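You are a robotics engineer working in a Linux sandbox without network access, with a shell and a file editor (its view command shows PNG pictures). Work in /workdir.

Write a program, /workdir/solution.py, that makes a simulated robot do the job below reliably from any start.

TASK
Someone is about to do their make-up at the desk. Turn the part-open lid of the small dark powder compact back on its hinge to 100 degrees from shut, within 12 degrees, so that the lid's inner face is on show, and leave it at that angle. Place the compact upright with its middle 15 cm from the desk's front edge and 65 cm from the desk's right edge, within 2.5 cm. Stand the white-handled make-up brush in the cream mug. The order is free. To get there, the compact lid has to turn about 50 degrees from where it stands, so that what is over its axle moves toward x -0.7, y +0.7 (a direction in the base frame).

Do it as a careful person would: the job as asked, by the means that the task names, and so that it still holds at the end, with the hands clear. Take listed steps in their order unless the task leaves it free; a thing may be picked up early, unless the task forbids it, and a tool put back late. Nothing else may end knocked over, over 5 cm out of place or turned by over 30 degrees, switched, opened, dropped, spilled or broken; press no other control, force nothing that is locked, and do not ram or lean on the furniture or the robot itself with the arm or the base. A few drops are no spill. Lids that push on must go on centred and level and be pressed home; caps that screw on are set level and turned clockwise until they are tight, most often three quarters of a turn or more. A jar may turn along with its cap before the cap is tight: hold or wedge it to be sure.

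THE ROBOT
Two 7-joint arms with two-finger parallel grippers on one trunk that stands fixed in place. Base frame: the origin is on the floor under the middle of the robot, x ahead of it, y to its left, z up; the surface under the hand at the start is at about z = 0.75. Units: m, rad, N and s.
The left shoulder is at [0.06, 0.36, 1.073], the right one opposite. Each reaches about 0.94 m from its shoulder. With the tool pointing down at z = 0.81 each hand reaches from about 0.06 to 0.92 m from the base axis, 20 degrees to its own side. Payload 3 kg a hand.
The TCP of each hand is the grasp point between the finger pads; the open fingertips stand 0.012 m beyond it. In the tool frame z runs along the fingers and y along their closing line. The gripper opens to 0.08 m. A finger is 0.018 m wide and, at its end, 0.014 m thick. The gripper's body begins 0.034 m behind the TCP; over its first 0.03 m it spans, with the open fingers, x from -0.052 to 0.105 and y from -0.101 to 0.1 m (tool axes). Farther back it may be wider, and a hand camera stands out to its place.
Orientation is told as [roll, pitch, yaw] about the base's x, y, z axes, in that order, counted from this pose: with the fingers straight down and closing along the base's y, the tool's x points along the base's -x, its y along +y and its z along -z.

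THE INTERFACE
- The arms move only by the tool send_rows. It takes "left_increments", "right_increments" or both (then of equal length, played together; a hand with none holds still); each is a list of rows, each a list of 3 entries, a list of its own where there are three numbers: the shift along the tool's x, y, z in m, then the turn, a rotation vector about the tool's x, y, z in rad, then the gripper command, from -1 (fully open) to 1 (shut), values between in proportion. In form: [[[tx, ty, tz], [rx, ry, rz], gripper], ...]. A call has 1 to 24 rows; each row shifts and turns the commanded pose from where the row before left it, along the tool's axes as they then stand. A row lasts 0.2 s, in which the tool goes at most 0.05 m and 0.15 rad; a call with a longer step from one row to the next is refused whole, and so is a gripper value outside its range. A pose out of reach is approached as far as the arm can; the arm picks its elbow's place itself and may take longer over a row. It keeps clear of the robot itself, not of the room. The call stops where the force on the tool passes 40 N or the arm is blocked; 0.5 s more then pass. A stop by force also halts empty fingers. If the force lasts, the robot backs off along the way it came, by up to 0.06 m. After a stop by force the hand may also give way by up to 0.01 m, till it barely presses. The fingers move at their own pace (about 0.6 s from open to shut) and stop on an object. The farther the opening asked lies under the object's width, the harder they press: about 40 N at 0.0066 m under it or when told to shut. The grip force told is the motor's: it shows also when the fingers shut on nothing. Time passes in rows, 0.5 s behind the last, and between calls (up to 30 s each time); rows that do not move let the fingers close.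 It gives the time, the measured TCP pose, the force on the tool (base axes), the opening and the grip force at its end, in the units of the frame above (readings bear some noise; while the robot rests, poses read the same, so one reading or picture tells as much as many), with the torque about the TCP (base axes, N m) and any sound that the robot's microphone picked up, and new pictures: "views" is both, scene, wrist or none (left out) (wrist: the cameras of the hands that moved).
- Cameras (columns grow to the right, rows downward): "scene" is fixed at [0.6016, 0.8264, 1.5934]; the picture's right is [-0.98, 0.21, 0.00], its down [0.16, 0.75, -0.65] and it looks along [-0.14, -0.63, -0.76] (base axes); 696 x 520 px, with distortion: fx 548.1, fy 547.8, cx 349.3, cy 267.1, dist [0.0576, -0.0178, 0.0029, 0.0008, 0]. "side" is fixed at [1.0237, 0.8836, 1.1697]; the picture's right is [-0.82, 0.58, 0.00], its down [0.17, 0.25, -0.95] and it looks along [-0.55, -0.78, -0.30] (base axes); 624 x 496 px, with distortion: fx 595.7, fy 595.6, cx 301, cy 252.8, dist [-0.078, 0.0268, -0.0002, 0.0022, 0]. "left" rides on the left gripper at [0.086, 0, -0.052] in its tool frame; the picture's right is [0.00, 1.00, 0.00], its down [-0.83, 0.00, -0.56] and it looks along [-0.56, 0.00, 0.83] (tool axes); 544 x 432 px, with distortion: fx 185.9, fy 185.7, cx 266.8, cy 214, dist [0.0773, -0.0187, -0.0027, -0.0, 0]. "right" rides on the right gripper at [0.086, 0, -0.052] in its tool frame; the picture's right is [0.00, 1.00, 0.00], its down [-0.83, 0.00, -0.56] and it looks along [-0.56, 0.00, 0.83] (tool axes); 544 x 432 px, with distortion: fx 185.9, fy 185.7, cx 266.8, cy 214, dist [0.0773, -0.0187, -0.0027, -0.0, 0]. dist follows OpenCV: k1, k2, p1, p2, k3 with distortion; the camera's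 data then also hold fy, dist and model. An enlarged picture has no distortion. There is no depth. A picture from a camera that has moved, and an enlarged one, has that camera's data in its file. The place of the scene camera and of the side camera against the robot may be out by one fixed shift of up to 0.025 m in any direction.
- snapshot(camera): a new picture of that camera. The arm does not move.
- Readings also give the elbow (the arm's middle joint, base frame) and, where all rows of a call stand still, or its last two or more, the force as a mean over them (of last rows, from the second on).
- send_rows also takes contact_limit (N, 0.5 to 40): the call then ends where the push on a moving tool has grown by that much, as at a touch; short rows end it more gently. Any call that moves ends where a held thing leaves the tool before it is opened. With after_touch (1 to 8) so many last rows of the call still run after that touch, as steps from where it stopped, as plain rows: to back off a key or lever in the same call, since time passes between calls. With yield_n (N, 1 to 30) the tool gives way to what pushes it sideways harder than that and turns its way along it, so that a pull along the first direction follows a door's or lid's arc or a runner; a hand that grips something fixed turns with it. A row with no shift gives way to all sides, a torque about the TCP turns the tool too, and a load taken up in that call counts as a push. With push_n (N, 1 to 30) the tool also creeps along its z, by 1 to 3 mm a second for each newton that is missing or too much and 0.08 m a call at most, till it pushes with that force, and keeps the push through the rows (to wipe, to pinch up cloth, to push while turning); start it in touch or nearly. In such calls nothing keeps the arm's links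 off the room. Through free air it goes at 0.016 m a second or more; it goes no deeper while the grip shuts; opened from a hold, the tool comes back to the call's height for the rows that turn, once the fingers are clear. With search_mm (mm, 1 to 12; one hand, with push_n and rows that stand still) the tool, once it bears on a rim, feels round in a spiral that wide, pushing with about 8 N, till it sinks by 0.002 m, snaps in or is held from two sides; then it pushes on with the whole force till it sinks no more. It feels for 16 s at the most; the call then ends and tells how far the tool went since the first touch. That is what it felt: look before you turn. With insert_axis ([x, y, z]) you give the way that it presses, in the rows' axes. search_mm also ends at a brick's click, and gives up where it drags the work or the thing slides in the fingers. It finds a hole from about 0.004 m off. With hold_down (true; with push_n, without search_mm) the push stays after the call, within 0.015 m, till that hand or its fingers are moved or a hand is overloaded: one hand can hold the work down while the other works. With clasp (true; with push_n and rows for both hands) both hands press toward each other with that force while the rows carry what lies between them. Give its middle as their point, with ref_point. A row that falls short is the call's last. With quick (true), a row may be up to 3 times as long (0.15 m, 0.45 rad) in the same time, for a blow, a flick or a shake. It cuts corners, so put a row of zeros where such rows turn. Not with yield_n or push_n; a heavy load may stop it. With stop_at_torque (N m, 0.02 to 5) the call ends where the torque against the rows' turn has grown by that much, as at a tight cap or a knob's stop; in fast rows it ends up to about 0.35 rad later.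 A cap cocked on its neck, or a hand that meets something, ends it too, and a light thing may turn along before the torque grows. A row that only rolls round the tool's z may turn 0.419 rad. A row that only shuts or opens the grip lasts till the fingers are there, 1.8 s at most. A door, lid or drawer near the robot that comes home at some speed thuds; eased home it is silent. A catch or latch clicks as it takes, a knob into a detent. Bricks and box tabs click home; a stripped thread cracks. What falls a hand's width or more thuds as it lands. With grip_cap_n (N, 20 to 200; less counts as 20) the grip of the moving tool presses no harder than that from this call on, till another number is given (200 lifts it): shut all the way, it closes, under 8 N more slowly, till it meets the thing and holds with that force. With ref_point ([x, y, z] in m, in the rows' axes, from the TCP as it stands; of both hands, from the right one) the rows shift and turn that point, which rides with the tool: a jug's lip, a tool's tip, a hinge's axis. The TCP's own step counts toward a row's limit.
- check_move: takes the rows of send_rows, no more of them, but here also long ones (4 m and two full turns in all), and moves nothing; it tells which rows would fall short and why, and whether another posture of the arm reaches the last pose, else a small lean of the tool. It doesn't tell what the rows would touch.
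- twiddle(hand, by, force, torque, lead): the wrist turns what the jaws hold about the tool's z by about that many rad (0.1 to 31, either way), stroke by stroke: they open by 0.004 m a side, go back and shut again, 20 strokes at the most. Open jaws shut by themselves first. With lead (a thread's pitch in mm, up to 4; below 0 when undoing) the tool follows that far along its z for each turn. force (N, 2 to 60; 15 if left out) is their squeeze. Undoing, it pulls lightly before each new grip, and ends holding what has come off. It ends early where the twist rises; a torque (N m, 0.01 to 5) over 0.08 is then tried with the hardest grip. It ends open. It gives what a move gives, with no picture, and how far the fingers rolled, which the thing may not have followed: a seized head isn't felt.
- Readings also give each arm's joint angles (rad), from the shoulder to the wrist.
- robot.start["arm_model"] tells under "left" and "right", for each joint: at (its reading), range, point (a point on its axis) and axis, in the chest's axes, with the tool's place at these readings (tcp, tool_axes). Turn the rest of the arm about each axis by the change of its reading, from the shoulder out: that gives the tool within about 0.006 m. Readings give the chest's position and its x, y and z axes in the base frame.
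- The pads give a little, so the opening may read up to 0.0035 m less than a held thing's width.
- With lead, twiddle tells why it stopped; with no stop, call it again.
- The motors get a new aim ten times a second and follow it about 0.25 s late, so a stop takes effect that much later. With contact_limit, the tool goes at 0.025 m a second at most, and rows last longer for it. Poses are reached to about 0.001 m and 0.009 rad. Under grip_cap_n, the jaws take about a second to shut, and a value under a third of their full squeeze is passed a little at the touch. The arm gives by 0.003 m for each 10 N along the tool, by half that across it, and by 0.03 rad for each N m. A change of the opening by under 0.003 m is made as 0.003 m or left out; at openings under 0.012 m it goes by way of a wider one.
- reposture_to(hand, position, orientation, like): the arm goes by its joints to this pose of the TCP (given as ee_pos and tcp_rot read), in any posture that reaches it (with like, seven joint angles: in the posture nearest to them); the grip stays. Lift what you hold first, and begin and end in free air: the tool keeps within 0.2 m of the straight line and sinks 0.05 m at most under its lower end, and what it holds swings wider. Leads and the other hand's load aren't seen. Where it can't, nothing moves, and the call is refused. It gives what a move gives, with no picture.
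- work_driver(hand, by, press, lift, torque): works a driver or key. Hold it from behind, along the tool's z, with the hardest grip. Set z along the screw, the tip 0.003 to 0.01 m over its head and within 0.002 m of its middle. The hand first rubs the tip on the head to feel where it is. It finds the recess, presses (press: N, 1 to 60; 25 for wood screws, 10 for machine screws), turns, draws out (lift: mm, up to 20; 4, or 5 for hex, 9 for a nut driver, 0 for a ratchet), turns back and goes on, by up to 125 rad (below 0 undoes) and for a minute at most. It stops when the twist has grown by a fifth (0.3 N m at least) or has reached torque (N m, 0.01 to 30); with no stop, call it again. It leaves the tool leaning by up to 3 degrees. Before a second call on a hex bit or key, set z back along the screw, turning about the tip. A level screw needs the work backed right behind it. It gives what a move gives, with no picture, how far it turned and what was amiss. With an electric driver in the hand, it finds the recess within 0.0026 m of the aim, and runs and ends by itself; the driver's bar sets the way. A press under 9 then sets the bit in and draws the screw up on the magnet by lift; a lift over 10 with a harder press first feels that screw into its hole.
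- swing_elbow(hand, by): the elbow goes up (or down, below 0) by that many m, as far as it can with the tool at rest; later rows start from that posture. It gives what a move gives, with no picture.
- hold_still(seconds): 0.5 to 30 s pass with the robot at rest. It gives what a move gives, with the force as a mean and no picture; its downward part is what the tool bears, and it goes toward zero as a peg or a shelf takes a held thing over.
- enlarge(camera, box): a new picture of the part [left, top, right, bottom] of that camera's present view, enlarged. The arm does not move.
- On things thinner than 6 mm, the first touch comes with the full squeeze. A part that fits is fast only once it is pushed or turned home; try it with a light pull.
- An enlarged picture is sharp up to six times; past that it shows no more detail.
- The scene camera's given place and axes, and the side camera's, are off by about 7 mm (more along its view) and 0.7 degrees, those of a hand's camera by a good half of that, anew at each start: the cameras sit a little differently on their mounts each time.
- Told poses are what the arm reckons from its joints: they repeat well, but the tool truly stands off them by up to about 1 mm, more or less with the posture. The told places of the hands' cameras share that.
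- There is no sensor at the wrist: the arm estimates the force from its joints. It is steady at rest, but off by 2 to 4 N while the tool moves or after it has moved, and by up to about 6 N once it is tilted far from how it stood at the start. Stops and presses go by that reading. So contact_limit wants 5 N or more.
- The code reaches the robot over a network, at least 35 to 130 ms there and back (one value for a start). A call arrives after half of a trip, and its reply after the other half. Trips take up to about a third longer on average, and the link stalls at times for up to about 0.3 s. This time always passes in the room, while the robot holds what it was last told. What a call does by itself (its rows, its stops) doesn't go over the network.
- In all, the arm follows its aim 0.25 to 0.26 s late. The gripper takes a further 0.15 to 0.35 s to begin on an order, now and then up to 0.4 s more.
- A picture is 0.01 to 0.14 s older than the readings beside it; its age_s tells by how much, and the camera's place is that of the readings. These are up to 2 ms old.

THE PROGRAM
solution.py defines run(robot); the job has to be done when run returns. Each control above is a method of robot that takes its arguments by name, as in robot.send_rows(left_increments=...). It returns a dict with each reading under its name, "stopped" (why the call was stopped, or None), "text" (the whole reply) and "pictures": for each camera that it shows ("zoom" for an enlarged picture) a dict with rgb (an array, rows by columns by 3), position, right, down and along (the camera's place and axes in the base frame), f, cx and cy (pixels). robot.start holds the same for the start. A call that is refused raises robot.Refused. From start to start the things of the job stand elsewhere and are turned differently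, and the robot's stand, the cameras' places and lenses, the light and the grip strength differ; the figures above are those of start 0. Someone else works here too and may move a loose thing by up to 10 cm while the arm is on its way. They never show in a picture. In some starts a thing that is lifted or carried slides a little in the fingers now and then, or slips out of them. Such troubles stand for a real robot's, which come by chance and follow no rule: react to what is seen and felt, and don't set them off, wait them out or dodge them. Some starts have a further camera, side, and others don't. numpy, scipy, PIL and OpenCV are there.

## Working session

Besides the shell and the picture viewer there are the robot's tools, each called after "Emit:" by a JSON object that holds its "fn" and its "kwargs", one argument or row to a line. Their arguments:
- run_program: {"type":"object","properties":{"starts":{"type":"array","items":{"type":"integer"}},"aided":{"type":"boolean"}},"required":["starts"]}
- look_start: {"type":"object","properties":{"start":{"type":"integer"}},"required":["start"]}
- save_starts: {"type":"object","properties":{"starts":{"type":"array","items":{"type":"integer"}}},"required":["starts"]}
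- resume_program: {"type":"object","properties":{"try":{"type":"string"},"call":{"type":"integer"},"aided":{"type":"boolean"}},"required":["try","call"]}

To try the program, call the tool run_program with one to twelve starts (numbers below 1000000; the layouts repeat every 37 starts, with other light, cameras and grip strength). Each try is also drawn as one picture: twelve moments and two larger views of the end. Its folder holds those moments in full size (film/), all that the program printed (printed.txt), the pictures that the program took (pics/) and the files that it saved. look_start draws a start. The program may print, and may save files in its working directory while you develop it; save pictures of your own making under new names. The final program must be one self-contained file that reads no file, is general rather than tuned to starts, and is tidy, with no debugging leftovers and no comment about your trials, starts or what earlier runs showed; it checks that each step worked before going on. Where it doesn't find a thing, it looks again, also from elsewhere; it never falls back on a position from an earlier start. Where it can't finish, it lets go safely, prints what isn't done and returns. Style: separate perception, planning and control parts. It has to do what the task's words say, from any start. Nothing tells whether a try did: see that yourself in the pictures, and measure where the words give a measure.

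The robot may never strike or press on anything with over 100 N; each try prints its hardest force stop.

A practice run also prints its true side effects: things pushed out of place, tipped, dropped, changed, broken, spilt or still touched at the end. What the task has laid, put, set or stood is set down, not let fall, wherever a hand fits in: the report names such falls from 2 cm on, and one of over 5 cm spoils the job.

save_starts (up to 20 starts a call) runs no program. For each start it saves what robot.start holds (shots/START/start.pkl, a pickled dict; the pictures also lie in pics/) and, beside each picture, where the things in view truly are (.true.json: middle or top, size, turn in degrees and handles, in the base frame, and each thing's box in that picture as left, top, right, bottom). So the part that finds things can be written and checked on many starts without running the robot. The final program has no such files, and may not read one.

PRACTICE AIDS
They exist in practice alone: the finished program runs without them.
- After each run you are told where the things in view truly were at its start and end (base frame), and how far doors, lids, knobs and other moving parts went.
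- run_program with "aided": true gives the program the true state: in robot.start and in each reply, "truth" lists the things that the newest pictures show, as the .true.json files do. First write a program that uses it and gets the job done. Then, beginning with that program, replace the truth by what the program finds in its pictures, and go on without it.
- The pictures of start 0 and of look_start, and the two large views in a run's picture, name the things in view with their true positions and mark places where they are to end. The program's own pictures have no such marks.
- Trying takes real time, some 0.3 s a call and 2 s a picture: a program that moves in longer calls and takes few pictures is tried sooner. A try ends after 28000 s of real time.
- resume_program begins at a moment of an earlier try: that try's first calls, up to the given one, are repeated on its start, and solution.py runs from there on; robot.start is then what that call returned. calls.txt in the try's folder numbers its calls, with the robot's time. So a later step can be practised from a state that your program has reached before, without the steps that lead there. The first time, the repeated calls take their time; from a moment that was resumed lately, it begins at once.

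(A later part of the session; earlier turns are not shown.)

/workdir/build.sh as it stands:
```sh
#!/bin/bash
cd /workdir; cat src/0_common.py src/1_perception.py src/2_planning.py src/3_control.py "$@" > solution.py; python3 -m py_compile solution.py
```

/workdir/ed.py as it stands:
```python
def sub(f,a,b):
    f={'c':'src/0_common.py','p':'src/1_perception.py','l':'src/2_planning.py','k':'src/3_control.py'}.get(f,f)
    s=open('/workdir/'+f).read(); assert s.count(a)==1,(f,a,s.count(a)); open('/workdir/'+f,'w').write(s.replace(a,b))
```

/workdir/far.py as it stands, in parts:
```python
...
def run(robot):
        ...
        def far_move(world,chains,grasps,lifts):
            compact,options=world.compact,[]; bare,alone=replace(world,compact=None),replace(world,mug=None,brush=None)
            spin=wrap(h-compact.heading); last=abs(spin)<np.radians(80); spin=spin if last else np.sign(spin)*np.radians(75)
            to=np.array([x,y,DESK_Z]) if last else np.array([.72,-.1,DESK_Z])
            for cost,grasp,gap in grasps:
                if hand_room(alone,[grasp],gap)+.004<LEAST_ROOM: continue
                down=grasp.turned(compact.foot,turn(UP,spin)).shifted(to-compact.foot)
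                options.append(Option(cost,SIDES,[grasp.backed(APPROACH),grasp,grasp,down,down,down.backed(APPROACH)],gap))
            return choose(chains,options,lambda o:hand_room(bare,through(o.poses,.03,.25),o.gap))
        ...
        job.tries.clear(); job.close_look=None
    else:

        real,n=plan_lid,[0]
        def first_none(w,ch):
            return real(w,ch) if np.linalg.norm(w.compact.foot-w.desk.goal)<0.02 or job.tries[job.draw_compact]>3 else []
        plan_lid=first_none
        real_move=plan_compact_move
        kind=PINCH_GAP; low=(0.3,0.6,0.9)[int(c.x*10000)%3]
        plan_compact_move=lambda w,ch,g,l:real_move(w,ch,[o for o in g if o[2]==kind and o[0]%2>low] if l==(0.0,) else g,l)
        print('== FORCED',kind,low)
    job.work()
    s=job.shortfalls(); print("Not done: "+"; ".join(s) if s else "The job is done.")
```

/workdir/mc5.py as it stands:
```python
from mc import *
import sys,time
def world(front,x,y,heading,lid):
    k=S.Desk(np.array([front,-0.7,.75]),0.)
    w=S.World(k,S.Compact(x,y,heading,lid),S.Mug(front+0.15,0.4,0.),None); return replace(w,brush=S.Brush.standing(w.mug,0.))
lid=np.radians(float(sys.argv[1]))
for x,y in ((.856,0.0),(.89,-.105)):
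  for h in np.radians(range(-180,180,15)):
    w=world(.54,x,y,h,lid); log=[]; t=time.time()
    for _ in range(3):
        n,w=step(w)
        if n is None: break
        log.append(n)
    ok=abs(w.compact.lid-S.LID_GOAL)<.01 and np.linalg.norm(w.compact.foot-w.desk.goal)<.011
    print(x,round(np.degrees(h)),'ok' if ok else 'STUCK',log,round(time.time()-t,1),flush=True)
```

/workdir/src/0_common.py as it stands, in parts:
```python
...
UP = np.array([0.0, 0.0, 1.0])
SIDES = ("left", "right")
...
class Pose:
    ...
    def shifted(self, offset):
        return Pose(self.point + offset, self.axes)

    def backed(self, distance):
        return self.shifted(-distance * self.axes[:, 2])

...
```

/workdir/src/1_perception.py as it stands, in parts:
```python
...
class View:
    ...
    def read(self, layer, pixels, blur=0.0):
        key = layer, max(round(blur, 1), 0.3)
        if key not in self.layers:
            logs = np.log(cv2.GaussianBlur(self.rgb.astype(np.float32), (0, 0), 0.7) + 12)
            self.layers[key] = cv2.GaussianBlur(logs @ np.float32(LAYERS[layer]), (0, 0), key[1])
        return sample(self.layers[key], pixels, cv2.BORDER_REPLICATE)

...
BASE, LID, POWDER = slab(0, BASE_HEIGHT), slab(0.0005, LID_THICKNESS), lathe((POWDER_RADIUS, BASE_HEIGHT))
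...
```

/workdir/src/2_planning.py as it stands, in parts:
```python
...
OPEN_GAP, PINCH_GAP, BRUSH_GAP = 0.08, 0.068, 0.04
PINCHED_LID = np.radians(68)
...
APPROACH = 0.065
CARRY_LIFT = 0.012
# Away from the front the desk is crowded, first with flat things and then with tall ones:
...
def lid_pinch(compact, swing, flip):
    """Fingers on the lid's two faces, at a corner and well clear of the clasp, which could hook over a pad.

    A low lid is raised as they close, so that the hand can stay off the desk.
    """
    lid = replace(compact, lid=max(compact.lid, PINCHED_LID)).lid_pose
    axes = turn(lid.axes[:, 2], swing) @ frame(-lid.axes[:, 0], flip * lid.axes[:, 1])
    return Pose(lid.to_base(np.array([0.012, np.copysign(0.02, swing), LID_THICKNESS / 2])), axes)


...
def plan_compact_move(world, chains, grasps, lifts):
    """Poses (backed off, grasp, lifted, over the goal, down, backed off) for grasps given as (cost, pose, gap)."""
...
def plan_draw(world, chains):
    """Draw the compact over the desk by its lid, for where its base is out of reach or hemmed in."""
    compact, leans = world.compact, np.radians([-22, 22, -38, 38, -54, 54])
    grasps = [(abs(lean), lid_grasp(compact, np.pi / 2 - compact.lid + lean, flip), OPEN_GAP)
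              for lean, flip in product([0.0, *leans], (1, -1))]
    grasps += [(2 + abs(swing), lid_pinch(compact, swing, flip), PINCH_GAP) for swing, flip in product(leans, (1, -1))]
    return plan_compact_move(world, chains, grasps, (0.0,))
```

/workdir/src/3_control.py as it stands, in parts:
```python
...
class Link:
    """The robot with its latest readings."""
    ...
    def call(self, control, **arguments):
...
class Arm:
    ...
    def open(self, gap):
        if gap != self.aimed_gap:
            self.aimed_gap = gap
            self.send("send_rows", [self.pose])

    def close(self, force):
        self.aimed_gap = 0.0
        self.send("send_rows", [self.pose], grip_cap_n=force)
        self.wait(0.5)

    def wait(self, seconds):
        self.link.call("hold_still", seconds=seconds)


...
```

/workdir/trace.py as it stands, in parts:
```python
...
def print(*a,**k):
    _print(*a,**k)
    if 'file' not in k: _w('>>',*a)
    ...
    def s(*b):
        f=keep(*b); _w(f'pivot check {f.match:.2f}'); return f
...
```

Emit:
{"fn": "run_program", "kwargs": {
  "starts": [0,4,7,8,9,10,33,17],
  "aided": true
}}

```text
start 0: the program ran to its end; ended at 176 s after 119 calls; force stops 0; side effects: none; picture: runs/026_start0/film.png
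truly, at the start (base frame, m): compact lid middle [0.598, -0.146, 0.791], turned to 49.9 degrees (shut 0.0, open 115.0); powder compact middle [0.607, -0.156, 0.757], turned 43.0 degrees; desk front top [0.57, -0.02, 0.75], turned -90.0 degrees; makeup brush middle [0.494, 0.159, 0.766], turned -41.0 degrees; mug middle [0.597, 0.467, 0.797], turned 115.0 degrees; bedside cabinet middle [1.098, -0.818, 0.25], turned -90.0 degrees
truly, at the end (base frame, m): compact lid middle [0.572, 0.045, 0.795], turned to 99.6 degrees (shut 0.0, open 115.0); powder compact middle [0.585, 0.007, 0.757], turned 19.0 degrees; desk front top [0.57, -0.02, 0.75], turned -90.0 degrees; makeup brush middle [0.616, 0.457, 0.834], turned 40.0 degrees; mug middle [0.597, 0.467, 0.797], turned 115.0 degrees; bedside cabinet middle [1.098, -0.818, 0.25], turned -90.0 degrees; pocket tissue pack middle [0.818, 0.402, 0.761], turned 10.0 degrees; right desk drawer middle [0.64, -0.303, 0.649], slid to 0.0 (shut 0.0, open 0.35); tissue middle [0.858, 0.229, 0.754], its own corners [[0.81, 0.329, 0.75], [0.779, 0.143, 0.754], [0.838, 0.212, 0.761], [0.947, 0.304, 0.751]], 85% lying open; left desk drawer middle [0.64, 0.346, 0.649], slid to 0.0 (shut 0.0, open 0.35)
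truly, parts that move: compact lid turns from 0 (shut) to 115 (open) degrees: 49.9 at the start, 41.3 to 99.6 on the way, 99.6 at the end; left desk drawer slides from 0 (shut) to 350 (open) mm: 0 at the start, 0 to 0 on the way, 0 at the end; hand soap pump slides from 0 (shut) to 13 (open) mm: -0 at the start, -0 to -0 on the way, -0 at the end; right desk drawer slides from 0 (shut) to 350 (open) mm: 0 at the start, 0 to 0 on the way, 0 at the end
== FORCED 0.068 0.3
stand_brush: done
turn_lid: there is no grasp on the compact
draw_compact: done
turn_lid: done
The job is done.

start 4: the program ran to its end; ended at 154 s after 112 calls; force stops 0; side effects: none; picture: runs/026_start4/film.png
truly, at the start (base frame, m): compact lid middle [0.665, -0.242, 0.791], turned to 49.9 degrees (shut 0.0, open 115.0); powder compact middle [0.67, -0.229, 0.757], turned 161.0 degrees; desk front top [0.62, -0.12, 0.75], turned -90.0 degrees; makeup brush middle [0.649, 0.016, 0.766], turned -10.0 degrees; mug middle [0.607, 0.338, 0.797], turned 143.0 degrees; bedside cabinet middle [1.148, -0.918, 0.25], turned -90.0 degrees
truly, at the end (base frame, m): compact lid middle [0.629, -0.144, 0.795], turned to 97.3 degrees (shut 0.0, open 115.0); powder compact middle [0.637, -0.106, 0.757], turned 168.0 degrees; desk front top [0.62, -0.12, 0.75], turned -90.0 degrees; makeup brush middle [0.633, 0.332, 0.834], turned 22.0 degrees; mug middle [0.607, 0.338, 0.797], turned 143.0 degrees; bedside cabinet middle [1.148, -0.918, 0.25], turned -90.0 degrees; pocket tissue pack middle [0.868, 0.302, 0.761], turned 10.0 degrees; left desk drawer middle [0.69, 0.246, 0.649], slid to 0.0 (shut 0.0, open 0.35); right desk drawer middle [0.69, -0.403, 0.649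], slid to 0.0 (shut 0.0, open 0.35); sponge middle [0.58, 0.59, 0.766]
truly, parts that move: compact lid turns from 0 (shut) to 115 (open) degrees: 49.9 at the start, 23 to 97.3 on the way, 97.3 at the end; left desk drawer slides from 0 (shut) to 350 (open) mm: 0 at the start, 0 to 0 on the way, 0 at the end; right desk drawer slides from 0 (shut) to 350 (open) mm: 0 at the start, 0 to 0 on the way, 0 at the end
== FORCED 0.068 0.3
stand_brush: done
turn_lid: there is no grasp on the compact
draw_compact: done
turn_lid: done
The job is done.

start 7: the program ran to its end; ended at 170 s after 116 calls; force stops 0; side effects: none; picture: runs/026_start7/film.png
truly, at the start (base frame, m): compact lid middle [0.715, -0.05, 0.791], turned to 49.9 degrees (shut 0.0, open 115.0); powder compact middle [0.727, -0.043, 0.757], turned 120.0 degrees; desk front top [0.62, -0.02, 0.75], turned -90.0 degrees; makeup brush middle [0.605, 0.236, 0.766], turned -101.0 degrees; mug middle [0.73, 0.357, 0.797], turned -26.0 degrees; bedside cabinet middle [1.148, -0.818, 0.25], turned -90.0 degrees
truly, at the end (base frame, m): compact lid middle [0.615, -0.038, 0.794], turned to 104.3 degrees (shut 0.0, open 115.0); powder compact middle [0.638, -0.002, 0.757], turned 148.0 degrees; desk front top [0.62, -0.02, 0.75], turned -90.0 degrees; makeup brush middle [0.725, 0.37, 0.834], turned 24.0 degrees; mug middle [0.73, 0.357, 0.797], turned -26.0 degrees; bedside cabinet middle [1.148, -0.818, 0.25], turned -90.0 degrees; pocket tissue pack middle [0.868, 0.402, 0.761], turned 10.0 degrees; right desk drawer middle [0.69, -0.303, 0.649], slid to 0.0 (shut 0.0, open 0.35); tissue middle [0.908, 0.229, 0.754], its own corners [[0.86, 0.329, 0.75], [0.829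, 0.143, 0.754], [0.888, 0.212, 0.761], [0.997, 0.304, 0.751]], 85% lying open
truly, parts that move: compact lid turns from 0 (shut) to 115 (open) degrees: 49.9 at the start, 32.8 to 104.3 on the way, 104.3 at the end; right desk drawer slides from 0 (shut) to 350 (open) mm: 0 at the start, 0 to 0 on the way, 0 at the end; left desk drawer slides from 0 (shut) to 350 (open) mm: 0 at the start, 0 to 0 on the way, 0 at the end
== FORCED 0.068 0.6
stand_brush: done
turn_lid: there is no grasp on the compact
draw_compact: done
turn_lid: done
The job is done.

start 8: the program ran to its end; ended at 194 s after 139 calls; force stops 0; side effects: none; picture: runs/026_start8/film.png
truly, at the start (base frame, m): compact lid middle [0.696, -0.125, 0.791], turned to 49.9 degrees (shut 0.0, open 115.0); powder compact middle [0.683, -0.119, 0.757], turned -115.0 degrees; desk front top [0.62, -0.07, 0.75], turned -90.0 degrees; makeup brush middle [0.701, 0.133, 0.766], turned -48.0 degrees; mug middle [0.524, 0.218, 0.797], turned -95.0 degrees; tissue middle [0.908, 0.179, 0.754], its own corners [[0.86, 0.279, 0.75], [0.829, 0.093, 0.754], [0.888, 0.162, 0.761], [0.997, 0.254, 0.751]], 85% lying open; pocket tissue pack middle [0.868, 0.352, 0.761], turned 10.0 degrees; left desk drawer middle [0.69, 0.296, 0.649], slid to 0.0 (shut 0.0, open 0.35)
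truly, at the end (base frame, m): compact lid middle [0.678, -0.056, 0.794], turned to 100.4 degrees (shut 0.0, open 115.0); powder compact middle [0.638, -0.053, 0.757], turned -94.0 degrees; desk front top [0.62, -0.07, 0.75], turned -90.0 degrees; makeup brush middle [0.535, 0.244, 0.834], turned 25.0 degrees; mug middle [0.524, 0.218, 0.797], turned -95.0 degrees; bedside cabinet middle [1.148, -0.868, 0.25], turned -90.0 degrees; pocket tissue pack middle [0.868, 0.352, 0.761], turned 10.0 degrees; tissue middle [0.908, 0.179, 0.754], its own corners [[0.86, 0.279, 0.75], [0.829, 0.093, 0.754], [0.888, 0.162, 0.761], [0.997, 0.254, 0.751]], 85% lying open
truly, parts that move: compact lid turns from 0 (shut) to 115 (open) degrees: 49.9 at the start, 49.9 to 100.4 on the way, 100.4 at the end; left desk drawer slides from 0 (shut) to 350 (open) mm: 0 at the start, 0 to 0 on the way, 0 at the end; right desk drawer slides from 0 (shut) to 350 (open) mm: 0 at the start, 0 to 0 on the way, 0 at the end; laptop lid turns from 0 (shut) to 135 (open) degrees: -0 at the start, -0 to -0 on the way, -0 at the end
== FORCED 0.068 0.3
stand_brush: done
turn_lid: there is no grasp on the compact
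draw_compact: the compact is not where it was
turn_lid: there is no grasp on the compact
draw_compact: done
turn_lid: done
The job is done.

start 9: the program ran to its end; ended at 346 s after 218 calls; force stops 0; side effects: none; picture: runs/026_start9/film.png
truly, at the start (base frame, m): compact lid middle [0.641, -0.095, 0.791], turned to 49.9 degrees (shut 0.0, open 115.0); powder compact middle [0.655, -0.095, 0.757], turned 89.0 degrees; desk front top [0.57, -0.07, 0.75], turned -90.0 degrees; makeup brush middle [0.5, 0.075, 0.766], turned -123.0 degrees; mug middle [0.509, 0.245, 0.797], turned -172.0 degrees; bedside cabinet middle [1.098, -0.868, 0.25], turned -90.0 degrees; pocket tissue pack middle [0.818, 0.352, 0.761], turned 10.0 degrees
truly, at the end (base frame, m): compact lid middle [0.551, -0.032, 0.795], turned to 98.1 degrees (shut 0.0, open 115.0); powder compact middle [0.587, -0.045, 0.757], turned 70.0 degrees; desk front top [0.57, -0.07, 0.75], turned -90.0 degrees; makeup brush middle [0.539, 0.25, 0.834], turned 7.0 degrees; mug middle [0.509, 0.246, 0.797], turned -172.0 degrees; bedside cabinet middle [1.098, -0.868, 0.25], turned -90.0 degrees; pocket tissue pack middle [0.818, 0.352, 0.761], turned 10.0 degrees; left desk drawer middle [0.64, 0.296, 0.649], slid to 0.0 (shut 0.0, open 0.35); right desk drawer middle [0.64, -0.353, 0.649], slid to 0.0 (shut 0.0, open 0.35); tissue middle [0.858, 0.179, 0.754], its own corners [[0.81, 0.279, 0.75], [0.779, 0.093, 0.754], [0.838, 0.162, 0.761], [0.947, 0.254, 0.751]], 85% lying open
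truly, parts that move: compact lid turns from 0 (shut) to 115 (open) degrees: 49.9 at the start, 29.2 to 98.1 on the way, 98.1 at the end; right desk drawer slides from 0 (shut) to 350 (open) mm: 0 at the start, 0 to 0 on the way, 0 at the end; hand soap pump slides from 0 (shut) to 13 (open) mm: -0 at the start, -0 to -0 on the way, -0 at the end; left desk drawer slides from 0 (shut) to 350 (open) mm: 0 at the start, 0 to 0 on the way, 0 at the end; sprayer button slides from 0 (shut) to 4 (open) mm: -0 at the start, -0 to -0 on the way, -0 at the end
== FORCED 0.068 0.3
stand_brush: done
turn_lid: there is no grasp on the compact
draw_compact: done
turn_lid: the compact is not where it was
turn_lid: the compact is not where it was
turn_lid: done
turn_lid: done
carry_compact: done
The job is done.

start 10: the program ran to its end; ended at 158 s after 115 calls; force stops 0; side effects: none; picture: runs/026_start10/film.png
truly, at the start (base frame, m): compact lid middle [0.683, -0.219, 0.791], turned to 49.9 degrees (shut 0.0, open 115.0); powder compact middle [0.682, -0.233, 0.757], turned -6.0 degrees; desk front top [0.57, -0.12, 0.75], turned -90.0 degrees; makeup brush middle [0.468, 0.073, 0.766], turned 83.0 degrees; mug middle [0.651, 0.336, 0.797], turned 7.0 degrees; bedside cabinet middle [1.098, -0.918, 0.25], turned -90.0 degrees; pocket tissue pack middle [0.818, 0.302, 0.761], turned 10.0 degrees
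truly, at the end (base frame, m): compact lid middle [0.605, -0.057, 0.795], turned to 99.5 degrees (shut 0.0, open 115.0); powder compact middle [0.589, -0.094, 0.757], turned -23.0 degrees; desk front top [0.57, -0.12, 0.75], turned -90.0 degrees; makeup brush middle [0.644, 0.34, 0.834], turned 26.0 degrees; mug middle [0.651, 0.336, 0.797], turned 7.0 degrees; bedside cabinet middle [1.098, -0.918, 0.25], turned -90.0 degrees; pocket tissue pack middle [0.818, 0.302, 0.761], turned 10.0 degrees; left desk drawer middle [0.64, 0.246, 0.649], slid to 0.0 (shut 0.0, open 0.35); right desk drawer middle [0.64, -0.403, 0.649], slid to 0.0 (shut 0.0, open 0.35); sponge middle [0.53, 0.59, 0.766]
truly, parts that move: compact lid turns from 0 (shut) to 115 (open) degrees: 49.9 at the start, 22.8 to 99.9 on the way, 99.5 at the end; left desk drawer slides from 0 (shut) to 350 (open) mm: 0 at the start, 0 to 0 on the way, 0 at the end; right desk drawer slides from 0 (shut) to 350 (open) mm: 0 at the start, 0 to 0 on the way, 0 at the end; sprayer button slides from 0 (shut) to 4 (open) mm: -0 at the start, -0 to -0 on the way, -0 at the end
== FORCED 0.068 0.3
stand_brush: done
turn_lid: there is no grasp on the compact
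draw_compact: done
turn_lid: done
The job is done.

start 33: the program ran to its end; ended at 222 s after 177 calls; force stops 0; side effects: none; picture: runs/026_start33/film.png
truly, at the start (base frame, m): compact lid middle [0.734, -0.239, 0.791], turned to 49.9 degrees (shut 0.0, open 115.0); powder compact middle [0.737, -0.225, 0.757], turned 169.0 degrees; desk front top [0.67, -0.07, 0.75], turned -90.0 degrees; makeup brush middle [0.622, 0.199, 0.766], turned -119.0 degrees; mug middle [0.779, 0.12, 0.797], turned 89.0 degrees; bedside cabinet middle [1.198, -0.868, 0.25], turned -90.0 degrees
truly, at the end (base frame, m): compact lid middle [0.683, -0.091, 0.794], turned to 105.2 degrees (shut 0.0, open 115.0); powder compact middle [0.687, -0.048, 0.757], turned 175.0 degrees; desk front top [0.67, -0.07, 0.75], turned -90.0 degrees; makeup brush middle [0.788, 0.11, 0.834], turned 42.0 degrees; mug middle [0.779, 0.12, 0.797], turned 89.0 degrees; bedside cabinet middle [1.198, -0.868, 0.25], turned -90.0 degrees; pocket tissue pack middle [0.918, 0.352, 0.761], turned 10.0 degrees; right desk drawer middle [0.74, -0.353, 0.649], slid to 0.0 (shut 0.0, open 0.35); left desk drawer middle [0.74, 0.296, 0.649], slid to 0.0 (shut 0.0, open 0.35); tissue middle [0.958, 0.18, 0.754], its own corners [[0.91, 0.279, 0.75], [0.879, 0.093, 0.754], [0.938, 0.162, 0.761], [1.047, 0.254, 0.751]], 85% lying open
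truly, parts that move: compact lid turns from 0 (shut) to 115 (open) degrees: 49.9 at the start, 49.7 to 105.2 on the way, 105.2 at the end; left desk drawer slides from 0 (shut) to 350 (open) mm: 0 at the start, 0 to 0 on the way, 0 at the end; right desk drawer slides from 0 (shut) to 350 (open) mm: 0 at the start, 0 to 0 on the way, 0 at the end; laptop lid turns from 0 (shut) to 135 (open) degrees: -0 at the start, -0 to -0 on the way, -0 at the end; sprayer button slides from 0 (shut) to 4 (open) mm: -0 at the start, -0 to -0 on the way, -0 at the end; hand soap pump slides from 0 (shut) to 13 (open) mm: -0 at the start, -0 to -0 on the way, -0 at the end
stand_brush: done
draw_compact: there is no grasp on the compact
draw_compact: there is no grasp on the compact
draw_compact: there is no grasp on the compact
draw_compact: there is no grasp on the compact
draw_compact: there is no grasp on the compact
== SET UP compact 0.7342 -0.2262 yaw 164.9 lid 46.2
turn_lid: the compact is not where it was
turn_lid: done
carry_compact: done
The job is done.

start 17: the program ran to its end; ended at 132 s after 96 calls; force stops 0; side effects: none; picture: runs/026_start17/film.png
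truly, at the start (base frame, m): compact lid middle [0.754, -0.002, 0.791], turned to 49.9 degrees (shut 0.0, open 115.0); powder compact middle [0.751, 0.012, 0.757], turned -169.0 degrees; desk front top [0.67, -0.07, 0.75], turned -90.0 degrees; makeup brush middle [0.709, 0.118, 0.766], turned 177.0 degrees; mug middle [0.759, 0.236, 0.797], turned -55.0 degrees
truly, at the end (base frame, m): compact lid middle [0.844, -0.009, 0.785], turned to 34.3 degrees (shut 0.0, open 115.0); powder compact middle [0.844, -0.002, 0.757], turned -178.0 degrees; desk front top [0.67, -0.07, 0.75], turned -90.0 degrees; makeup brush middle [0.762, 0.248, 0.834], turned 2.0 degrees; mug middle [0.759, 0.236, 0.797], turned -55.0 degrees; bedside cabinet middle [1.198, -0.868, 0.25], turned -90.0 degrees; pocket tissue pack middle [0.918, 0.352, 0.761], turned 10.0 degrees; right desk drawer middle [0.74, -0.353, 0.649], slid to 0.0 (shut 0.0, open 0.35); left desk drawer middle [0.74, 0.296, 0.649], slid to 0.0 (shut 0.0, open 0.35); tissue middle [0.958, 0.179, 0.754], its own corners [[0.91, 0.279, 0.75], [0.879, 0.093, 0.754], [0.938, 0.162, 0.761], [1.047, 0.254, 0.751]], 85% lying open
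truly, parts that move: compact lid turns from 0 (shut) to 115 (open) degrees: 49.9 at the start, 23.9 to 49.9 on the way, 34.3 at the end; right desk drawer slides from 0 (shut) to 350 (open) mm: 0 at the start, 0 to 0 on the way, 0 at the end; left desk drawer slides from 0 (shut) to 350 (open) mm: 0 at the start, 0 to 0 on the way, 0 at the end; laptop lid turns from 0 (shut) to 135 (open) degrees: -0 at the start, -0 to -0 on the way, -0 at the end
stand_brush: done
draw_compact: done
== SET UP compact 0.8440 0.0020 yaw -177.4 lid 35.2
turn_lid: there is no grasp on the compact
draw_compact: there is no grasp on the compact
Not done: the lid stands at 34 degrees; the compact is 16.4 cm from its place
```

```bash
cd /workdir && grep -v "fit \|track" runs/026_start4/notes.txt | cut -c1-150 | sed -n 10,30p; sed -n 66,84p runs/026_start4/calls.txt | cut -c1-150 | paste - - -
```

```text
[42 55s] truth makeup brush ((0.625, 0.33, 0.843), 24.0, 73, None)
[43 55s] pivot check 0.28
[47 59s] truth makeup brush ((0.633, 0.332, 0.834), 22.0, 53, None)
[47 59s] >> stand_brush: done
[58 74s] >> turn_lid: there is no grasp on the compact
[76 103s] >> draw_compact: done
[82 113s] truth compact lid ((0.636, -0.115, 0.788), None, None, 40.8)
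[82 113s] truth powder compact ((0.638, -0.106, 0.757), 168.0, 0, None)
[103 141s] >> turn_lid: done
[108 153s] truth compact lid ((0.629, -0.144, 0.795), None, None, 97.3)
[108 153s] truth powder compact ((0.637, -0.106, 0.757), 168.0, 0, None)
[112 153s] >> The job is done.
66 86.4 s check_move	67 88.3 s send_rows	68 88.4 s snapshot
69 91.7 s send_rows	70 91.7 s snapshot	71 95.4 s send_rows
72 96.5 s hold_still	73 99.0 s send_rows	74 100.6 s send_rows
75 101.6 s hold_still	76 103.2 s send_rows	77 103.4 s check_move
78 106.8 s send_rows	79 108.0 s send_rows	80 108.2 s check_move
81 113.3 s send_rows	82 113.4 s snapshot	83 113.5 s snapshot
84 113.5 s enlarge		
```

```bash
cd /workdir && cat > step.py <<'EOF'

def run(robot):
    link=Link(robot)
    class A(Arm):
        def __init__(s,link,side): s.link,s.side,s.aimed_gap=link,side,PINCH_GAP
    side=min(SIDES,key=lambda s:robot.start[f'{s}_ee_pos'][2]); arm=A(link,side)
    def shot(tag):
        r=link.call('enlarge',camera=side,box=[130,130,410,400])
        T={t['name']:t for t in r['truth']}; c=T['powder compact']
        print(tag,'gap',arm.gap,'F',link.readings[f'{side}_gripper_force'],np.round(link.readings[f'{side}_force'],1),'lid',T['compact lid']['now'],c['centre'],c['yaw'],c['tilt'])
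    shot('start')
    for g in (.04,.025,.016):
        arm.open(g); arm.wait(.5); shot(g)
    arm.close(20); shot('shut')
    arm.wait(3); shot('held')
    for g in (.02,.03,.045,.068):
        arm.open(g); arm.wait(.5); shot(g)
EOF
./build.sh step.py
```

```text
(no output)
```

Emit:
{"fn": "resume_program", "kwargs": {
  "try": "026_start4",
  "call": 70,
  "aided": true
}}

```text
start 4: the program ran to its end; ended at 113 s after 27 calls; force stops 0; side effects: none; picture: runs/027_start4/film.png
truly, at the start (base frame, m): compact lid middle [0.665, -0.242, 0.791], turned to 49.9 degrees (shut 0.0, open 115.0); powder compact middle [0.67, -0.229, 0.757], turned 161.0 degrees; desk front top [0.62, -0.12, 0.75], turned -90.0 degrees; makeup brush middle [0.649, 0.016, 0.766], turned -10.0 degrees; mug middle [0.607, 0.338, 0.797], turned 143.0 degrees; bedside cabinet middle [1.148, -0.918, 0.25], turned -90.0 degrees
truly, at the end (base frame, m): compact lid middle [0.669, -0.252, 0.791], turned to 49.9 degrees (shut 0.0, open 115.0); powder compact middle [0.67, -0.239, 0.757], turned 177.0 degrees; desk front top [0.62, -0.12, 0.75], turned -90.0 degrees; makeup brush middle [0.633, 0.332, 0.834], turned 22.0 degrees; mug middle [0.607, 0.338, 0.797], turned 143.0 degrees; bedside cabinet middle [1.148, -0.918, 0.25], turned -90.0 degrees; right desk drawer middle [0.69, -0.403, 0.649], slid to 0.0 (shut 0.0, open 0.35); crumpled tissue middle [0.922, -0.081, 0.757], its own corners [[0.855, -0.068, 0.76], [0.908, -0.146, 0.758], [0.988, -0.101, 0.756], [0.953, -0.014, 0.755]], 74% lying open; leather pouch middle [1.053, -0.302, 0.789]; hair tie middle [0.985, 0.015, 0.752]; USB plug middle [1.066, -0.154, 0.758], turned 82.0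 degrees; hair tie crimp middle [0.983, 0.03, 0.752], turned 135.0 degrees; saline bottle middle [1.026, -0.465, 0.787], turned -90.0 degrees; pointed cap middle [1.026, -0.465, 0.841], turned -90.0 degrees
truly, parts that move: compact lid turns from 0 (shut) to 115 (open) degrees: 49.9 at the start, 40.4 to 52.4 on the way, 49.9 at the end; left desk drawer slides from 0 (shut) to 350 (open) mm: 0 at the start, 0 to 0 on the way, 0 at the end; right desk drawer slides from 0 (shut) to 350 (open) mm: 0 at the start, 0 to 0 on the way, 0 at the end
start gap 0.0679 F 0.0 [0.9 1.8 2. ] lid 49.9 [0.67, -0.229, 0.757] 161.0 0
0.04 gap 0.04 F 0.1 [0.9 1.3 1.2] lid 50.1 [0.67, -0.23, 0.757] 161.0 0
0.025 gap 0.0249 F 0.0 [0.9 1.3 1.1] lid 52.2 [0.666, -0.236, 0.757] 168.0 0
0.016 gap 0.0159 F 0.1 [0.9 1.3 1.1] lid 52.4 [0.665, -0.239, 0.757] 171.0 0
shut gap 0.007 F 32.7 [0.5 0.  4.4] lid 43.2 [0.674, -0.231, 0.771] 162.0 25
held gap 0.007 F 32.3 [0.8 0.  3.8] lid 40.4 [0.673, -0.231, 0.772] 162.0 27
0.02 gap 0.02 F 0.0 [0.9 0.5 0.3] lid 49.9 [0.67, -0.239, 0.757] 177.0 0
0.03 gap 0.0299 F 0.0 [0.9 0.6 0.4] lid 49.9 [0.67, -0.239, 0.757] 177.0 0
0.045 gap 0.0449 F 0.0 [0.9 0.5 0.3] lid 49.9 [0.67, -0.239, 0.757] 177.0 0
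0.068 gap 0.0679 F 0.1 [0.9 0.5 0.3] lid 49.9 [0.67, -0.239, 0.757] 177.0 0
```

```bash
cd /workdir && python3 - <<'EOF'
from ed import sub
sub('l','''    """Fingers on the lid's two faces, at a corner and well clear of the clasp, which could hook over a pad.

    A low lid is raised as they close, so that the hand can stay off the desk.
    """
    lid = replace(compact, lid=max(compact.lid, PINCHED_LID)).lid_pose
''','''    """Fingers on the lid's two faces, toward a corner and clear of the clasp, which could hook over a pad."""
    lid = compact.lid_pose
''')
sub('l','[0.012, np.copysign(0.02, swing), LID','[0.01, np.copysign(0.017, swing), LID')
sub('l','''    grasps += [(2 + abs(swing), lid_pinch(compact, swing, flip), PINCH_GAP) for swing, flip in product(leans, (1, -1))]
    return plan_compact_move(world, chains, grasps, (0.0,))
''','''    grasps += [(2 + abs(swing), lid_pinch(compact, swing, flip), PINCH_GAP) for swing, flip in product(leans, (1, -1))]
    if compact.lid < PINCHED_LID:
        # A hand square to so low a lid would meet the desk at full reach; it raises the lid as it closes instead.
        grasps += [(6, lid_pinch(replace(compact, lid=PINCHED_LID), swing, flip), PINCH_GAP)
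                   for swing, flip in product(leans[-2:], (1, -1))]
    return plan_compact_move(world, chains, grasps, (DRAW_LIFT,))
''')
sub('l','CARRY_LIFT = 0.012','CARRY_LIFT, DRAW_LIFT = 0.012, 0.002')
s=open('/workdir/far.py').read()
s=s.replace("low=(0.3,0.6,0.9)[int(c.x*10000)%3]","low=(5,5,0)[int(c.x*10000)%3]").replace("o[0]%2>low","o[0]>low").replace("l==(0.0,)","l==(DRAW_LIFT,)")
s=s.replace("[grasp.backed(APPROACH),grasp,grasp,down,down,down.backed(APPROACH)]","[grasp.backed(APPROACH),grasp,grasp.shifted(.002*UP),down.shifted(.002*UP),down,down.backed(APPROACH)]")
open('/workdir/far.py','w').write(s)
EOF
python3 mc5.py 50 > m50.txt & python3 mc5.py 100 > m100.txt; wait; paste m50.txt m100.txt | grep STUCK; ./build.sh trace.py far.py
```

```text
0.89 -120 ok ['draw', 'lid'] 2.1	0.89 -120 STUCK [] 6.2
0.89 150 ok ['drawPINCH', 'lid'] 3.2	0.89 150 STUCK [] 6.5
```

Emit:
{"fn": "run_program", "kwargs": {
  "starts": [0,4,7,9,10,17,11,13],
  "aided": true
}}

```text
start 0: the program ran to its end; ended at 204 s after 124 calls; force stops 0; side effects: none; picture: runs/028_start0/film.png
truly, at the start (base frame, m): compact lid middle [0.598, -0.146, 0.791], turned to 49.9 degrees (shut 0.0, open 115.0); powder compact middle [0.607, -0.156, 0.757], turned 43.0 degrees; desk front top [0.57, -0.02, 0.75], turned -90.0 degrees; makeup brush middle [0.494, 0.159, 0.766], turned -41.0 degrees; mug middle [0.597, 0.467, 0.797], turned 115.0 degrees; bedside cabinet middle [1.098, -0.818, 0.25], turned -90.0 degrees
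truly, at the end (base frame, m): compact lid middle [0.573, 0.039, 0.794], turned to 102.6 degrees (shut 0.0, open 115.0); powder compact middle [0.591, 0.001, 0.757], turned 25.0 degrees; desk front top [0.57, -0.02, 0.75], turned -90.0 degrees; makeup brush middle [0.618, 0.456, 0.833], turned 42.0 degrees; mug middle [0.597, 0.467, 0.797], turned 115.0 degrees; bedside cabinet middle [1.098, -0.818, 0.25], turned -90.0 degrees; pocket tissue pack middle [0.818, 0.402, 0.761], turned 10.0 degrees; right desk drawer middle [0.64, -0.303, 0.649], slid to 0.0 (shut 0.0, open 0.35); tissue middle [0.858, 0.229, 0.754], its own corners [[0.81, 0.329, 0.75], [0.779, 0.143, 0.754], [0.838, 0.212, 0.761], [0.947, 0.304, 0.751]], 85% lying open; left desk drawer middle [0.64, 0.346, 0.649], slid to 0.0 (shut 0.0, open 0.35)
truly, parts that move: compact lid turns from 0 (shut) to 115 (open) degrees: 49.9 at the start, 24.7 to 102.6 on the way, 102.6 at the end; left desk drawer slides from 0 (shut) to 350 (open) mm: 0 at the start, 0 to 0 on the way, 0 at the end; hand soap pump slides from 0 (shut) to 13 (open) mm: -0 at the start, -0 to -0 on the way, -0 at the end; right desk drawer slides from 0 (shut) to 350 (open) mm: 0 at the start, 0 to 0 on the way, 0 at the end
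== FORCED 0.068 5
stand_brush: done
turn_lid: there is no grasp on the compact
draw_compact: done
turn_lid: done
The job is done.

start 4: the program ran to its end; ended at 81 s after 63 calls; force stops 0; side effects: none; picture: runs/028_start4/film.png
truly, at the start (base frame, m): compact lid middle [0.665, -0.242, 0.791], turned to 49.9 degrees (shut 0.0, open 115.0); powder compact middle [0.67, -0.229, 0.757], turned 161.0 degrees; desk front top [0.62, -0.12, 0.75], turned -90.0 degrees; makeup brush middle [0.649, 0.016, 0.766], turned -10.0 degrees; mug middle [0.607, 0.338, 0.797], turned 143.0 degrees; bedside cabinet middle [1.148, -0.918, 0.25], turned -90.0 degrees
truly, at the end (base frame, m): compact lid middle [0.665, -0.242, 0.791], turned to 49.9 degrees (shut 0.0, open 115.0); powder compact middle [0.67, -0.229, 0.757], turned 161.0 degrees; desk front top [0.62, -0.12, 0.75], turned -90.0 degrees; makeup brush middle [0.633, 0.331, 0.834], turned 19.0 degrees; mug middle [0.607, 0.338, 0.797], turned 143.0 degrees; bedside cabinet middle [1.148, -0.918, 0.25], turned -90.0 degrees; pocket tissue pack middle [0.868, 0.302, 0.761], turned 10.0 degrees; left desk drawer middle [0.69, 0.246, 0.649], slid to 0.0 (shut 0.0, open 0.35); right desk drawer middle [0.69, -0.403, 0.649], slid to 0.0 (shut 0.0, open 0.35); sponge middle [0.58, 0.59, 0.766]; travel pot lid middle [0.83, 0.55, 0.783], turned -90.0 degrees
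truly, parts that move: compact lid turns from 0 (shut) to 115 (open) degrees: 49.9 at the start, 49.9 to 49.9 on the way, 49.9 at the end; left desk drawer slides from 0 (shut) to 350 (open) mm: 0 at the start, 0 to 0 on the way, 0 at the end; right desk drawer slides from 0 (shut) to 350 (open) mm: 0 at the start, 0 to 0 on the way, 0 at the end
== FORCED 0.068 5
stand_brush: done
turn_lid: there is no grasp on the compact
draw_compact: there is no grasp on the compact
Not done: the lid stands at 42 degrees; the compact is 13.2 cm from its place

start 7: the program ran to its end; ended at 182 s after 117 calls; force stops 0; side effects: none; picture: runs/028_start7/film.png
truly, at the start (base frame, m): compact lid middle [0.715, -0.05, 0.791], turned to 49.9 degrees (shut 0.0, open 115.0); powder compact middle [0.727, -0.043, 0.757], turned 120.0 degrees; desk front top [0.62, -0.02, 0.75], turned -90.0 degrees; makeup brush middle [0.605, 0.236, 0.766], turned -101.0 degrees; mug middle [0.73, 0.357, 0.797], turned -26.0 degrees; bedside cabinet middle [1.148, -0.818, 0.25], turned -90.0 degrees
truly, at the end (base frame, m): compact lid middle [0.61, -0.027, 0.793], turned to 106.0 degrees (shut 0.0, open 115.0); powder compact middle [0.64, 0.004, 0.757], turned 136.0 degrees; desk front top [0.62, -0.02, 0.75], turned -90.0 degrees; makeup brush middle [0.725, 0.371, 0.834], turned 25.0 degrees; mug middle [0.73, 0.357, 0.797], turned -26.0 degrees; bedside cabinet middle [1.148, -0.818, 0.25], turned -90.0 degrees; pocket tissue pack middle [0.868, 0.402, 0.761], turned 10.0 degrees; right desk drawer middle [0.69, -0.303, 0.649], slid to 0.0 (shut 0.0, open 0.35); tissue middle [0.908, 0.229, 0.754], its own corners [[0.86, 0.329, 0.75], [0.829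, 0.143, 0.754], [0.888, 0.212, 0.761], [0.997, 0.304, 0.751]], 85% lying open
truly, parts that move: compact lid turns from 0 (shut) to 115 (open) degrees: 49.9 at the start, 25 to 106 on the way, 106 at the end; right desk drawer slides from 0 (shut) to 350 (open) mm: 0 at the start, 0 to 0 on the way, 0 at the end; left desk drawer slides from 0 (shut) to 350 (open) mm: 0 at the start, 0 to 0 on the way, 0 at the end
== FORCED 0.068 5
stand_brush: done
turn_lid: there is no grasp on the compact
draw_compact: done
turn_lid: done
The job is done.

start 9: the program ran to its end; ended at 239 s after 145 calls; force stops 0; side effects: none; picture: runs/028_start9/film.png
truly, at the start (base frame, m): compact lid middle [0.641, -0.095, 0.791], turned to 49.9 degrees (shut 0.0, open 115.0); powder compact middle [0.655, -0.095, 0.757], turned 89.0 degrees; desk front top [0.57, -0.07, 0.75], turned -90.0 degrees; makeup brush middle [0.5, 0.075, 0.766], turned -123.0 degrees; mug middle [0.509, 0.245, 0.797], turned -172.0 degrees; bedside cabinet middle [1.098, -0.868, 0.25], turned -90.0 degrees; pocket tissue pack middle [0.818, 0.352, 0.761], turned 10.0 degrees
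truly, at the end (base frame, m): compact lid middle [0.541, -0.036, 0.794], turned to 102.4 degrees (shut 0.0, open 115.0); powder compact middle [0.582, -0.046, 0.757], turned 76.0 degrees; desk front top [0.57, -0.07, 0.75], turned -90.0 degrees; makeup brush middle [0.539, 0.248, 0.834], turned 3.0 degrees; mug middle [0.509, 0.245, 0.797], turned -172.0 degrees; bedside cabinet middle [1.098, -0.868, 0.25], turned -90.0 degrees; pocket tissue pack middle [0.818, 0.352, 0.761], turned 10.0 degrees; right desk drawer middle [0.64, -0.353, 0.649], slid to 0.0 (shut 0.0, open 0.35); left desk drawer middle [0.64, 0.296, 0.649], slid to 0.0 (shut 0.0, open 0.35); tissue middle [0.858, 0.179, 0.754], its own corners [[0.81, 0.279, 0.75], [0.779, 0.093, 0.754], [0.838, 0.162, 0.761], [0.947, 0.254, 0.751]], 85% lying open
truly, parts that move: compact lid turns from 0 (shut) to 115 (open) degrees: 49.9 at the start, 25.4 to 102.4 on the way, 102.4 at the end; right desk drawer slides from 0 (shut) to 350 (open) mm: 0 at the start, 0 to 0 on the way, 0 at the end; hand soap pump slides from 0 (shut) to 13 (open) mm: -0 at the start, -0 to -0 on the way, -0 at the end; left desk drawer slides from 0 (shut) to 350 (open) mm: 0 at the start, 0 to 0 on the way, 0 at the end; sprayer button slides from 0 (shut) to 4 (open) mm: -0 at the start, -0 to -0 on the way, -0 at the end; laptop lid turns from 0 (shut) to 135 (open) degrees: -0 at the start, -0 to -0 on the way, -0 at the end
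== FORCED 0.068 5
stand_brush: done
turn_lid: there is no grasp on the compact
draw_compact: the compact is not where it was
turn_lid: there is no grasp on the compact
draw_compact: done
turn_lid: done
The job is done.

start 10: the program ran to its end; ended at 232 s after 158 calls; force stops 0; side effects: none; picture: runs/028_start10/film.png
truly, at the start (base frame, m): compact lid middle [0.683, -0.219, 0.791], turned to 49.9 degrees (shut 0.0, open 115.0); powder compact middle [0.682, -0.233, 0.757], turned -6.0 degrees; desk front top [0.57, -0.12, 0.75], turned -90.0 degrees; makeup brush middle [0.468, 0.073, 0.766], turned 83.0 degrees; mug middle [0.651, 0.336, 0.797], turned 7.0 degrees; bedside cabinet middle [1.098, -0.918, 0.25], turned -90.0 degrees; pocket tissue pack middle [0.818, 0.302, 0.761], turned 10.0 degrees
truly, at the end (base frame, m): compact lid middle [0.611, -0.061, 0.794], turned to 102.8 degrees (shut 0.0, open 115.0); powder compact middle [0.59, -0.098, 0.757], turned -29.0 degrees; desk front top [0.57, -0.12, 0.75], turned -90.0 degrees; makeup brush middle [0.643, 0.342, 0.834], turned 27.0 degrees; mug middle [0.651, 0.336, 0.797], turned 7.0 degrees; bedside cabinet middle [1.098, -0.918, 0.25], turned -90.0 degrees; pocket tissue pack middle [0.818, 0.302, 0.761], turned 10.0 degrees; left desk drawer middle [0.64, 0.246, 0.649], slid to 0.0 (shut 0.0, open 0.35); right desk drawer middle [0.64, -0.403, 0.649], slid to 0.0 (shut 0.0, open 0.35); sponge middle [0.53, 0.59, 0.766]
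truly, parts that move: compact lid turns from 0 (shut) to 115 (open) degrees: 49.9 at the start, 40.7 to 102.8 on the way, 102.8 at the end; left desk drawer slides from 0 (shut) to 350 (open) mm: 0 at the start, 0 to 0 on the way, 0 at the end; right desk drawer slides from 0 (shut) to 350 (open) mm: 0 at the start, 0 to 0 on the way, 0 at the end
== FORCED 0.068 5
stand_brush: done
turn_lid: there is no grasp on the compact
draw_compact: done
turn_lid: seen from close by, the compact calls for other steps
turn_lid: done
carry_compact: done
The job is done.

start 17: the program ran to its end; ended at 172 s after 118 calls; force stops 0; side effects: none; picture: runs/028_start17/film.png
truly, at the start (base frame, m): compact lid middle [0.754, -0.002, 0.791], turned to 49.9 degrees (shut 0.0, open 115.0); powder compact middle [0.751, 0.012, 0.757], turned -169.0 degrees; desk front top [0.67, -0.07, 0.75], turned -90.0 degrees; makeup brush middle [0.709, 0.118, 0.766], turned 177.0 degrees; mug middle [0.759, 0.236, 0.797], turned -55.0 degrees
truly, at the end (base frame, m): compact lid middle [0.841, -0.014, 0.791], turned to 50.4 degrees (shut 0.0, open 115.0); powder compact middle [0.844, 0.0, 0.757], turned 166.0 degrees; desk front top [0.67, -0.07, 0.75], turned -90.0 degrees; makeup brush middle [0.761, 0.248, 0.834], turned -2.0 degrees; mug middle [0.759, 0.236, 0.797], turned -55.0 degrees; bedside cabinet middle [1.198, -0.868, 0.25], turned -90.0 degrees; pocket tissue pack middle [0.918, 0.352, 0.761], turned 10.0 degrees; right desk drawer middle [0.74, -0.353, 0.649], slid to 0.0 (shut 0.0, open 0.35); left desk drawer middle [0.74, 0.296, 0.649], slid to 0.0 (shut 0.0, open 0.35); tissue middle [0.958, 0.179, 0.754], its own corners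 [[0.91, 0.279, 0.75], [0.879, 0.093, 0.754], [0.938, 0.162, 0.761], [1.047, 0.254, 0.751]], 85% lying open
truly, parts that move: compact lid turns from 0 (shut) to 115 (open) degrees: 49.9 at the start, 49.9 to 50.8 on the way, 50.4 at the end; right desk drawer slides from 0 (shut) to 350 (open) mm: 0 at the start, 0 to 0 on the way, 0 at the end; left desk drawer slides from 0 (shut) to 350 (open) mm: 0 at the start, 0 to 0 on the way, 0 at the end; laptop lid turns from 0 (shut) to 135 (open) degrees: -0 at the start, -0 to -0 on the way, -0 at the end
stand_brush: done
draw_compact: done
== SET UP compact 0.8443 0.0027 yaw 166.4 lid 50.9
turn_lid: there is no grasp on the compact
draw_compact: no plan can be reached
Not done: the lid stands at 51 degrees; the compact is 16.5 cm from its place

start 11: the program ran to its end; ended at 191 s after 118 calls; force stops 0; side effects: none; picture: runs/028_start11/film.png
truly, at the start (base frame, m): compact lid middle [0.656, -0.313, 0.791], turned to 49.9 degrees (shut 0.0, open 115.0); powder compact middle [0.668, -0.32, 0.757], turned 61.0 degrees; desk front top [0.62, -0.12, 0.75], turned -90.0 degrees; makeup brush middle [0.572, 0.021, 0.766], turned 23.0 degrees; mug middle [0.738, 0.322, 0.797], turned 28.0 degrees; bedside cabinet middle [1.148, -0.918, 0.25], turned -90.0 degrees
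truly, at the end (base frame, m): compact lid middle [0.614, -0.066, 0.794], turned to 101.5 degrees (shut 0.0, open 115.0); powder compact middle [0.637, -0.1, 0.757], turned 33.0 degrees; desk front top [0.62, -0.12, 0.75], turned -90.0 degrees; makeup brush middle [0.733, 0.322, 0.834], turned 19.0 degrees; mug middle [0.738, 0.322, 0.797], turned 28.0 degrees; bedside cabinet middle [1.148, -0.918, 0.25], turned -90.0 degrees; pocket tissue pack middle [0.868, 0.302, 0.761], turned 10.0 degrees; left desk drawer middle [0.69, 0.246, 0.649], slid to 0.0 (shut 0.0, open 0.35); right desk drawer middle [0.69, -0.403, 0.649], slid to 0.0 (shut 0.0, open 0.35); sponge middle [0.58, 0.59, 0.766]; tissue middle [0.908, 0.13, 0.754], its own corners [[0.86, 0.229, 0.75], [0.829, 0.043, 0.754], [0.888, 0.112, 0.761], [0.997, 0.204, 0.751]], 85% lying open; travel pot lid middle [0.83, 0.55, 0.783], turned -90.0 degrees
truly, parts that move: compact lid turns from 0 (shut) to 115 (open) degrees: 49.9 at the start, 24.7 to 101.5 on the way, 101.5 at the end; left desk drawer slides from 0 (shut) to 350 (open) mm: 0 at the start, 0 to 0 on the way, 0 at the end; right desk drawer slides from 0 (shut) to 350 (open) mm: 0 at the start, 0 to 0 on the way, 0 at the end
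== FORCED 0.068 0
stand_brush: done
turn_lid: there is no grasp on the compact
draw_compact: done
turn_lid: done
The job is done.

start 13: the program ran to its end; ended at 169 s after 112 calls; force stops 0; side effects: none; picture: runs/028_start13/film.png
truly, at the start (base frame, m): compact lid middle [0.715, -0.264, 0.791], turned to 49.9 degrees (shut 0.0, open 115.0); powder compact middle [0.702, -0.258, 0.757], turned -115.0 degrees; desk front top [0.62, -0.07, 0.75], turned -90.0 degrees; makeup brush middle [0.546, -0.021, 0.766], turned -74.0 degrees; mug middle [0.698, 0.334, 0.797], turned 34.0 degrees; bedside cabinet middle [1.148, -0.868, 0.25], turned -90.0 degrees; tissue middle [0.908, 0.18, 0.754], its own corners [[0.86, 0.279, 0.75], [0.829, 0.093, 0.754], [0.888, 0.162, 0.761], [0.997, 0.254, 0.751]], 85% lying open; pocket tissue pack middle [0.868, 0.352, 0.761], turned 10.0 degrees; left desk drawer middle [0.69, 0.296, 0.649], slid to 0.0 (shut 0.0, open 0.35)
truly, at the end (base frame, m): compact lid middle [0.68, -0.073, 0.794], turned to 100.7 degrees (shut 0.0, open 115.0); powder compact middle [0.642, -0.059, 0.757], turned -110.0 degrees; desk front top [0.62, -0.07, 0.75], turned -90.0 degrees; makeup brush middle [0.695, 0.328, 0.834], turned 23.0 degrees; mug middle [0.698, 0.334, 0.797], turned 34.0 degrees; bedside cabinet middle [1.148, -0.868, 0.25], turned -90.0 degrees; pocket tissue pack middle [0.868, 0.352, 0.761], turned 10.0 degrees; right desk drawer middle [0.69, -0.353, 0.649], slid to 0.0 (shut 0.0, open 0.35); left desk drawer middle [0.69, 0.296, 0.649], slid to 0.0 (shut 0.0, open 0.35); tissue middle [0.908, 0.18, 0.754], its own corners [[0.86, 0.279, 0.75], [0.829, 0.093, 0.754], [0.888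, 0.162, 0.761], [0.997, 0.254, 0.751]], 85% lying open
truly, parts that move: compact lid turns from 0 (shut) to 115 (open) degrees: 49.9 at the start, 49.9 to 100.7 on the way, 100.7 at the end; left desk drawer slides from 0 (shut) to 350 (open) mm: 0 at the start, 0 to 0 on the way, 0 at the end; right desk drawer slides from 0 (shut) to 350 (open) mm: 0 at the start, 0 to 0 on the way, 0 at the end; sprayer button slides from 0 (shut) to 4 (open) mm: -0 at the start, -0 to -0 on the way, -0 at the end
== FORCED 0.068 0
stand_brush: done
turn_lid: there is no grasp on the compact
draw_compact: done
turn_lid: done
The job is done.
```

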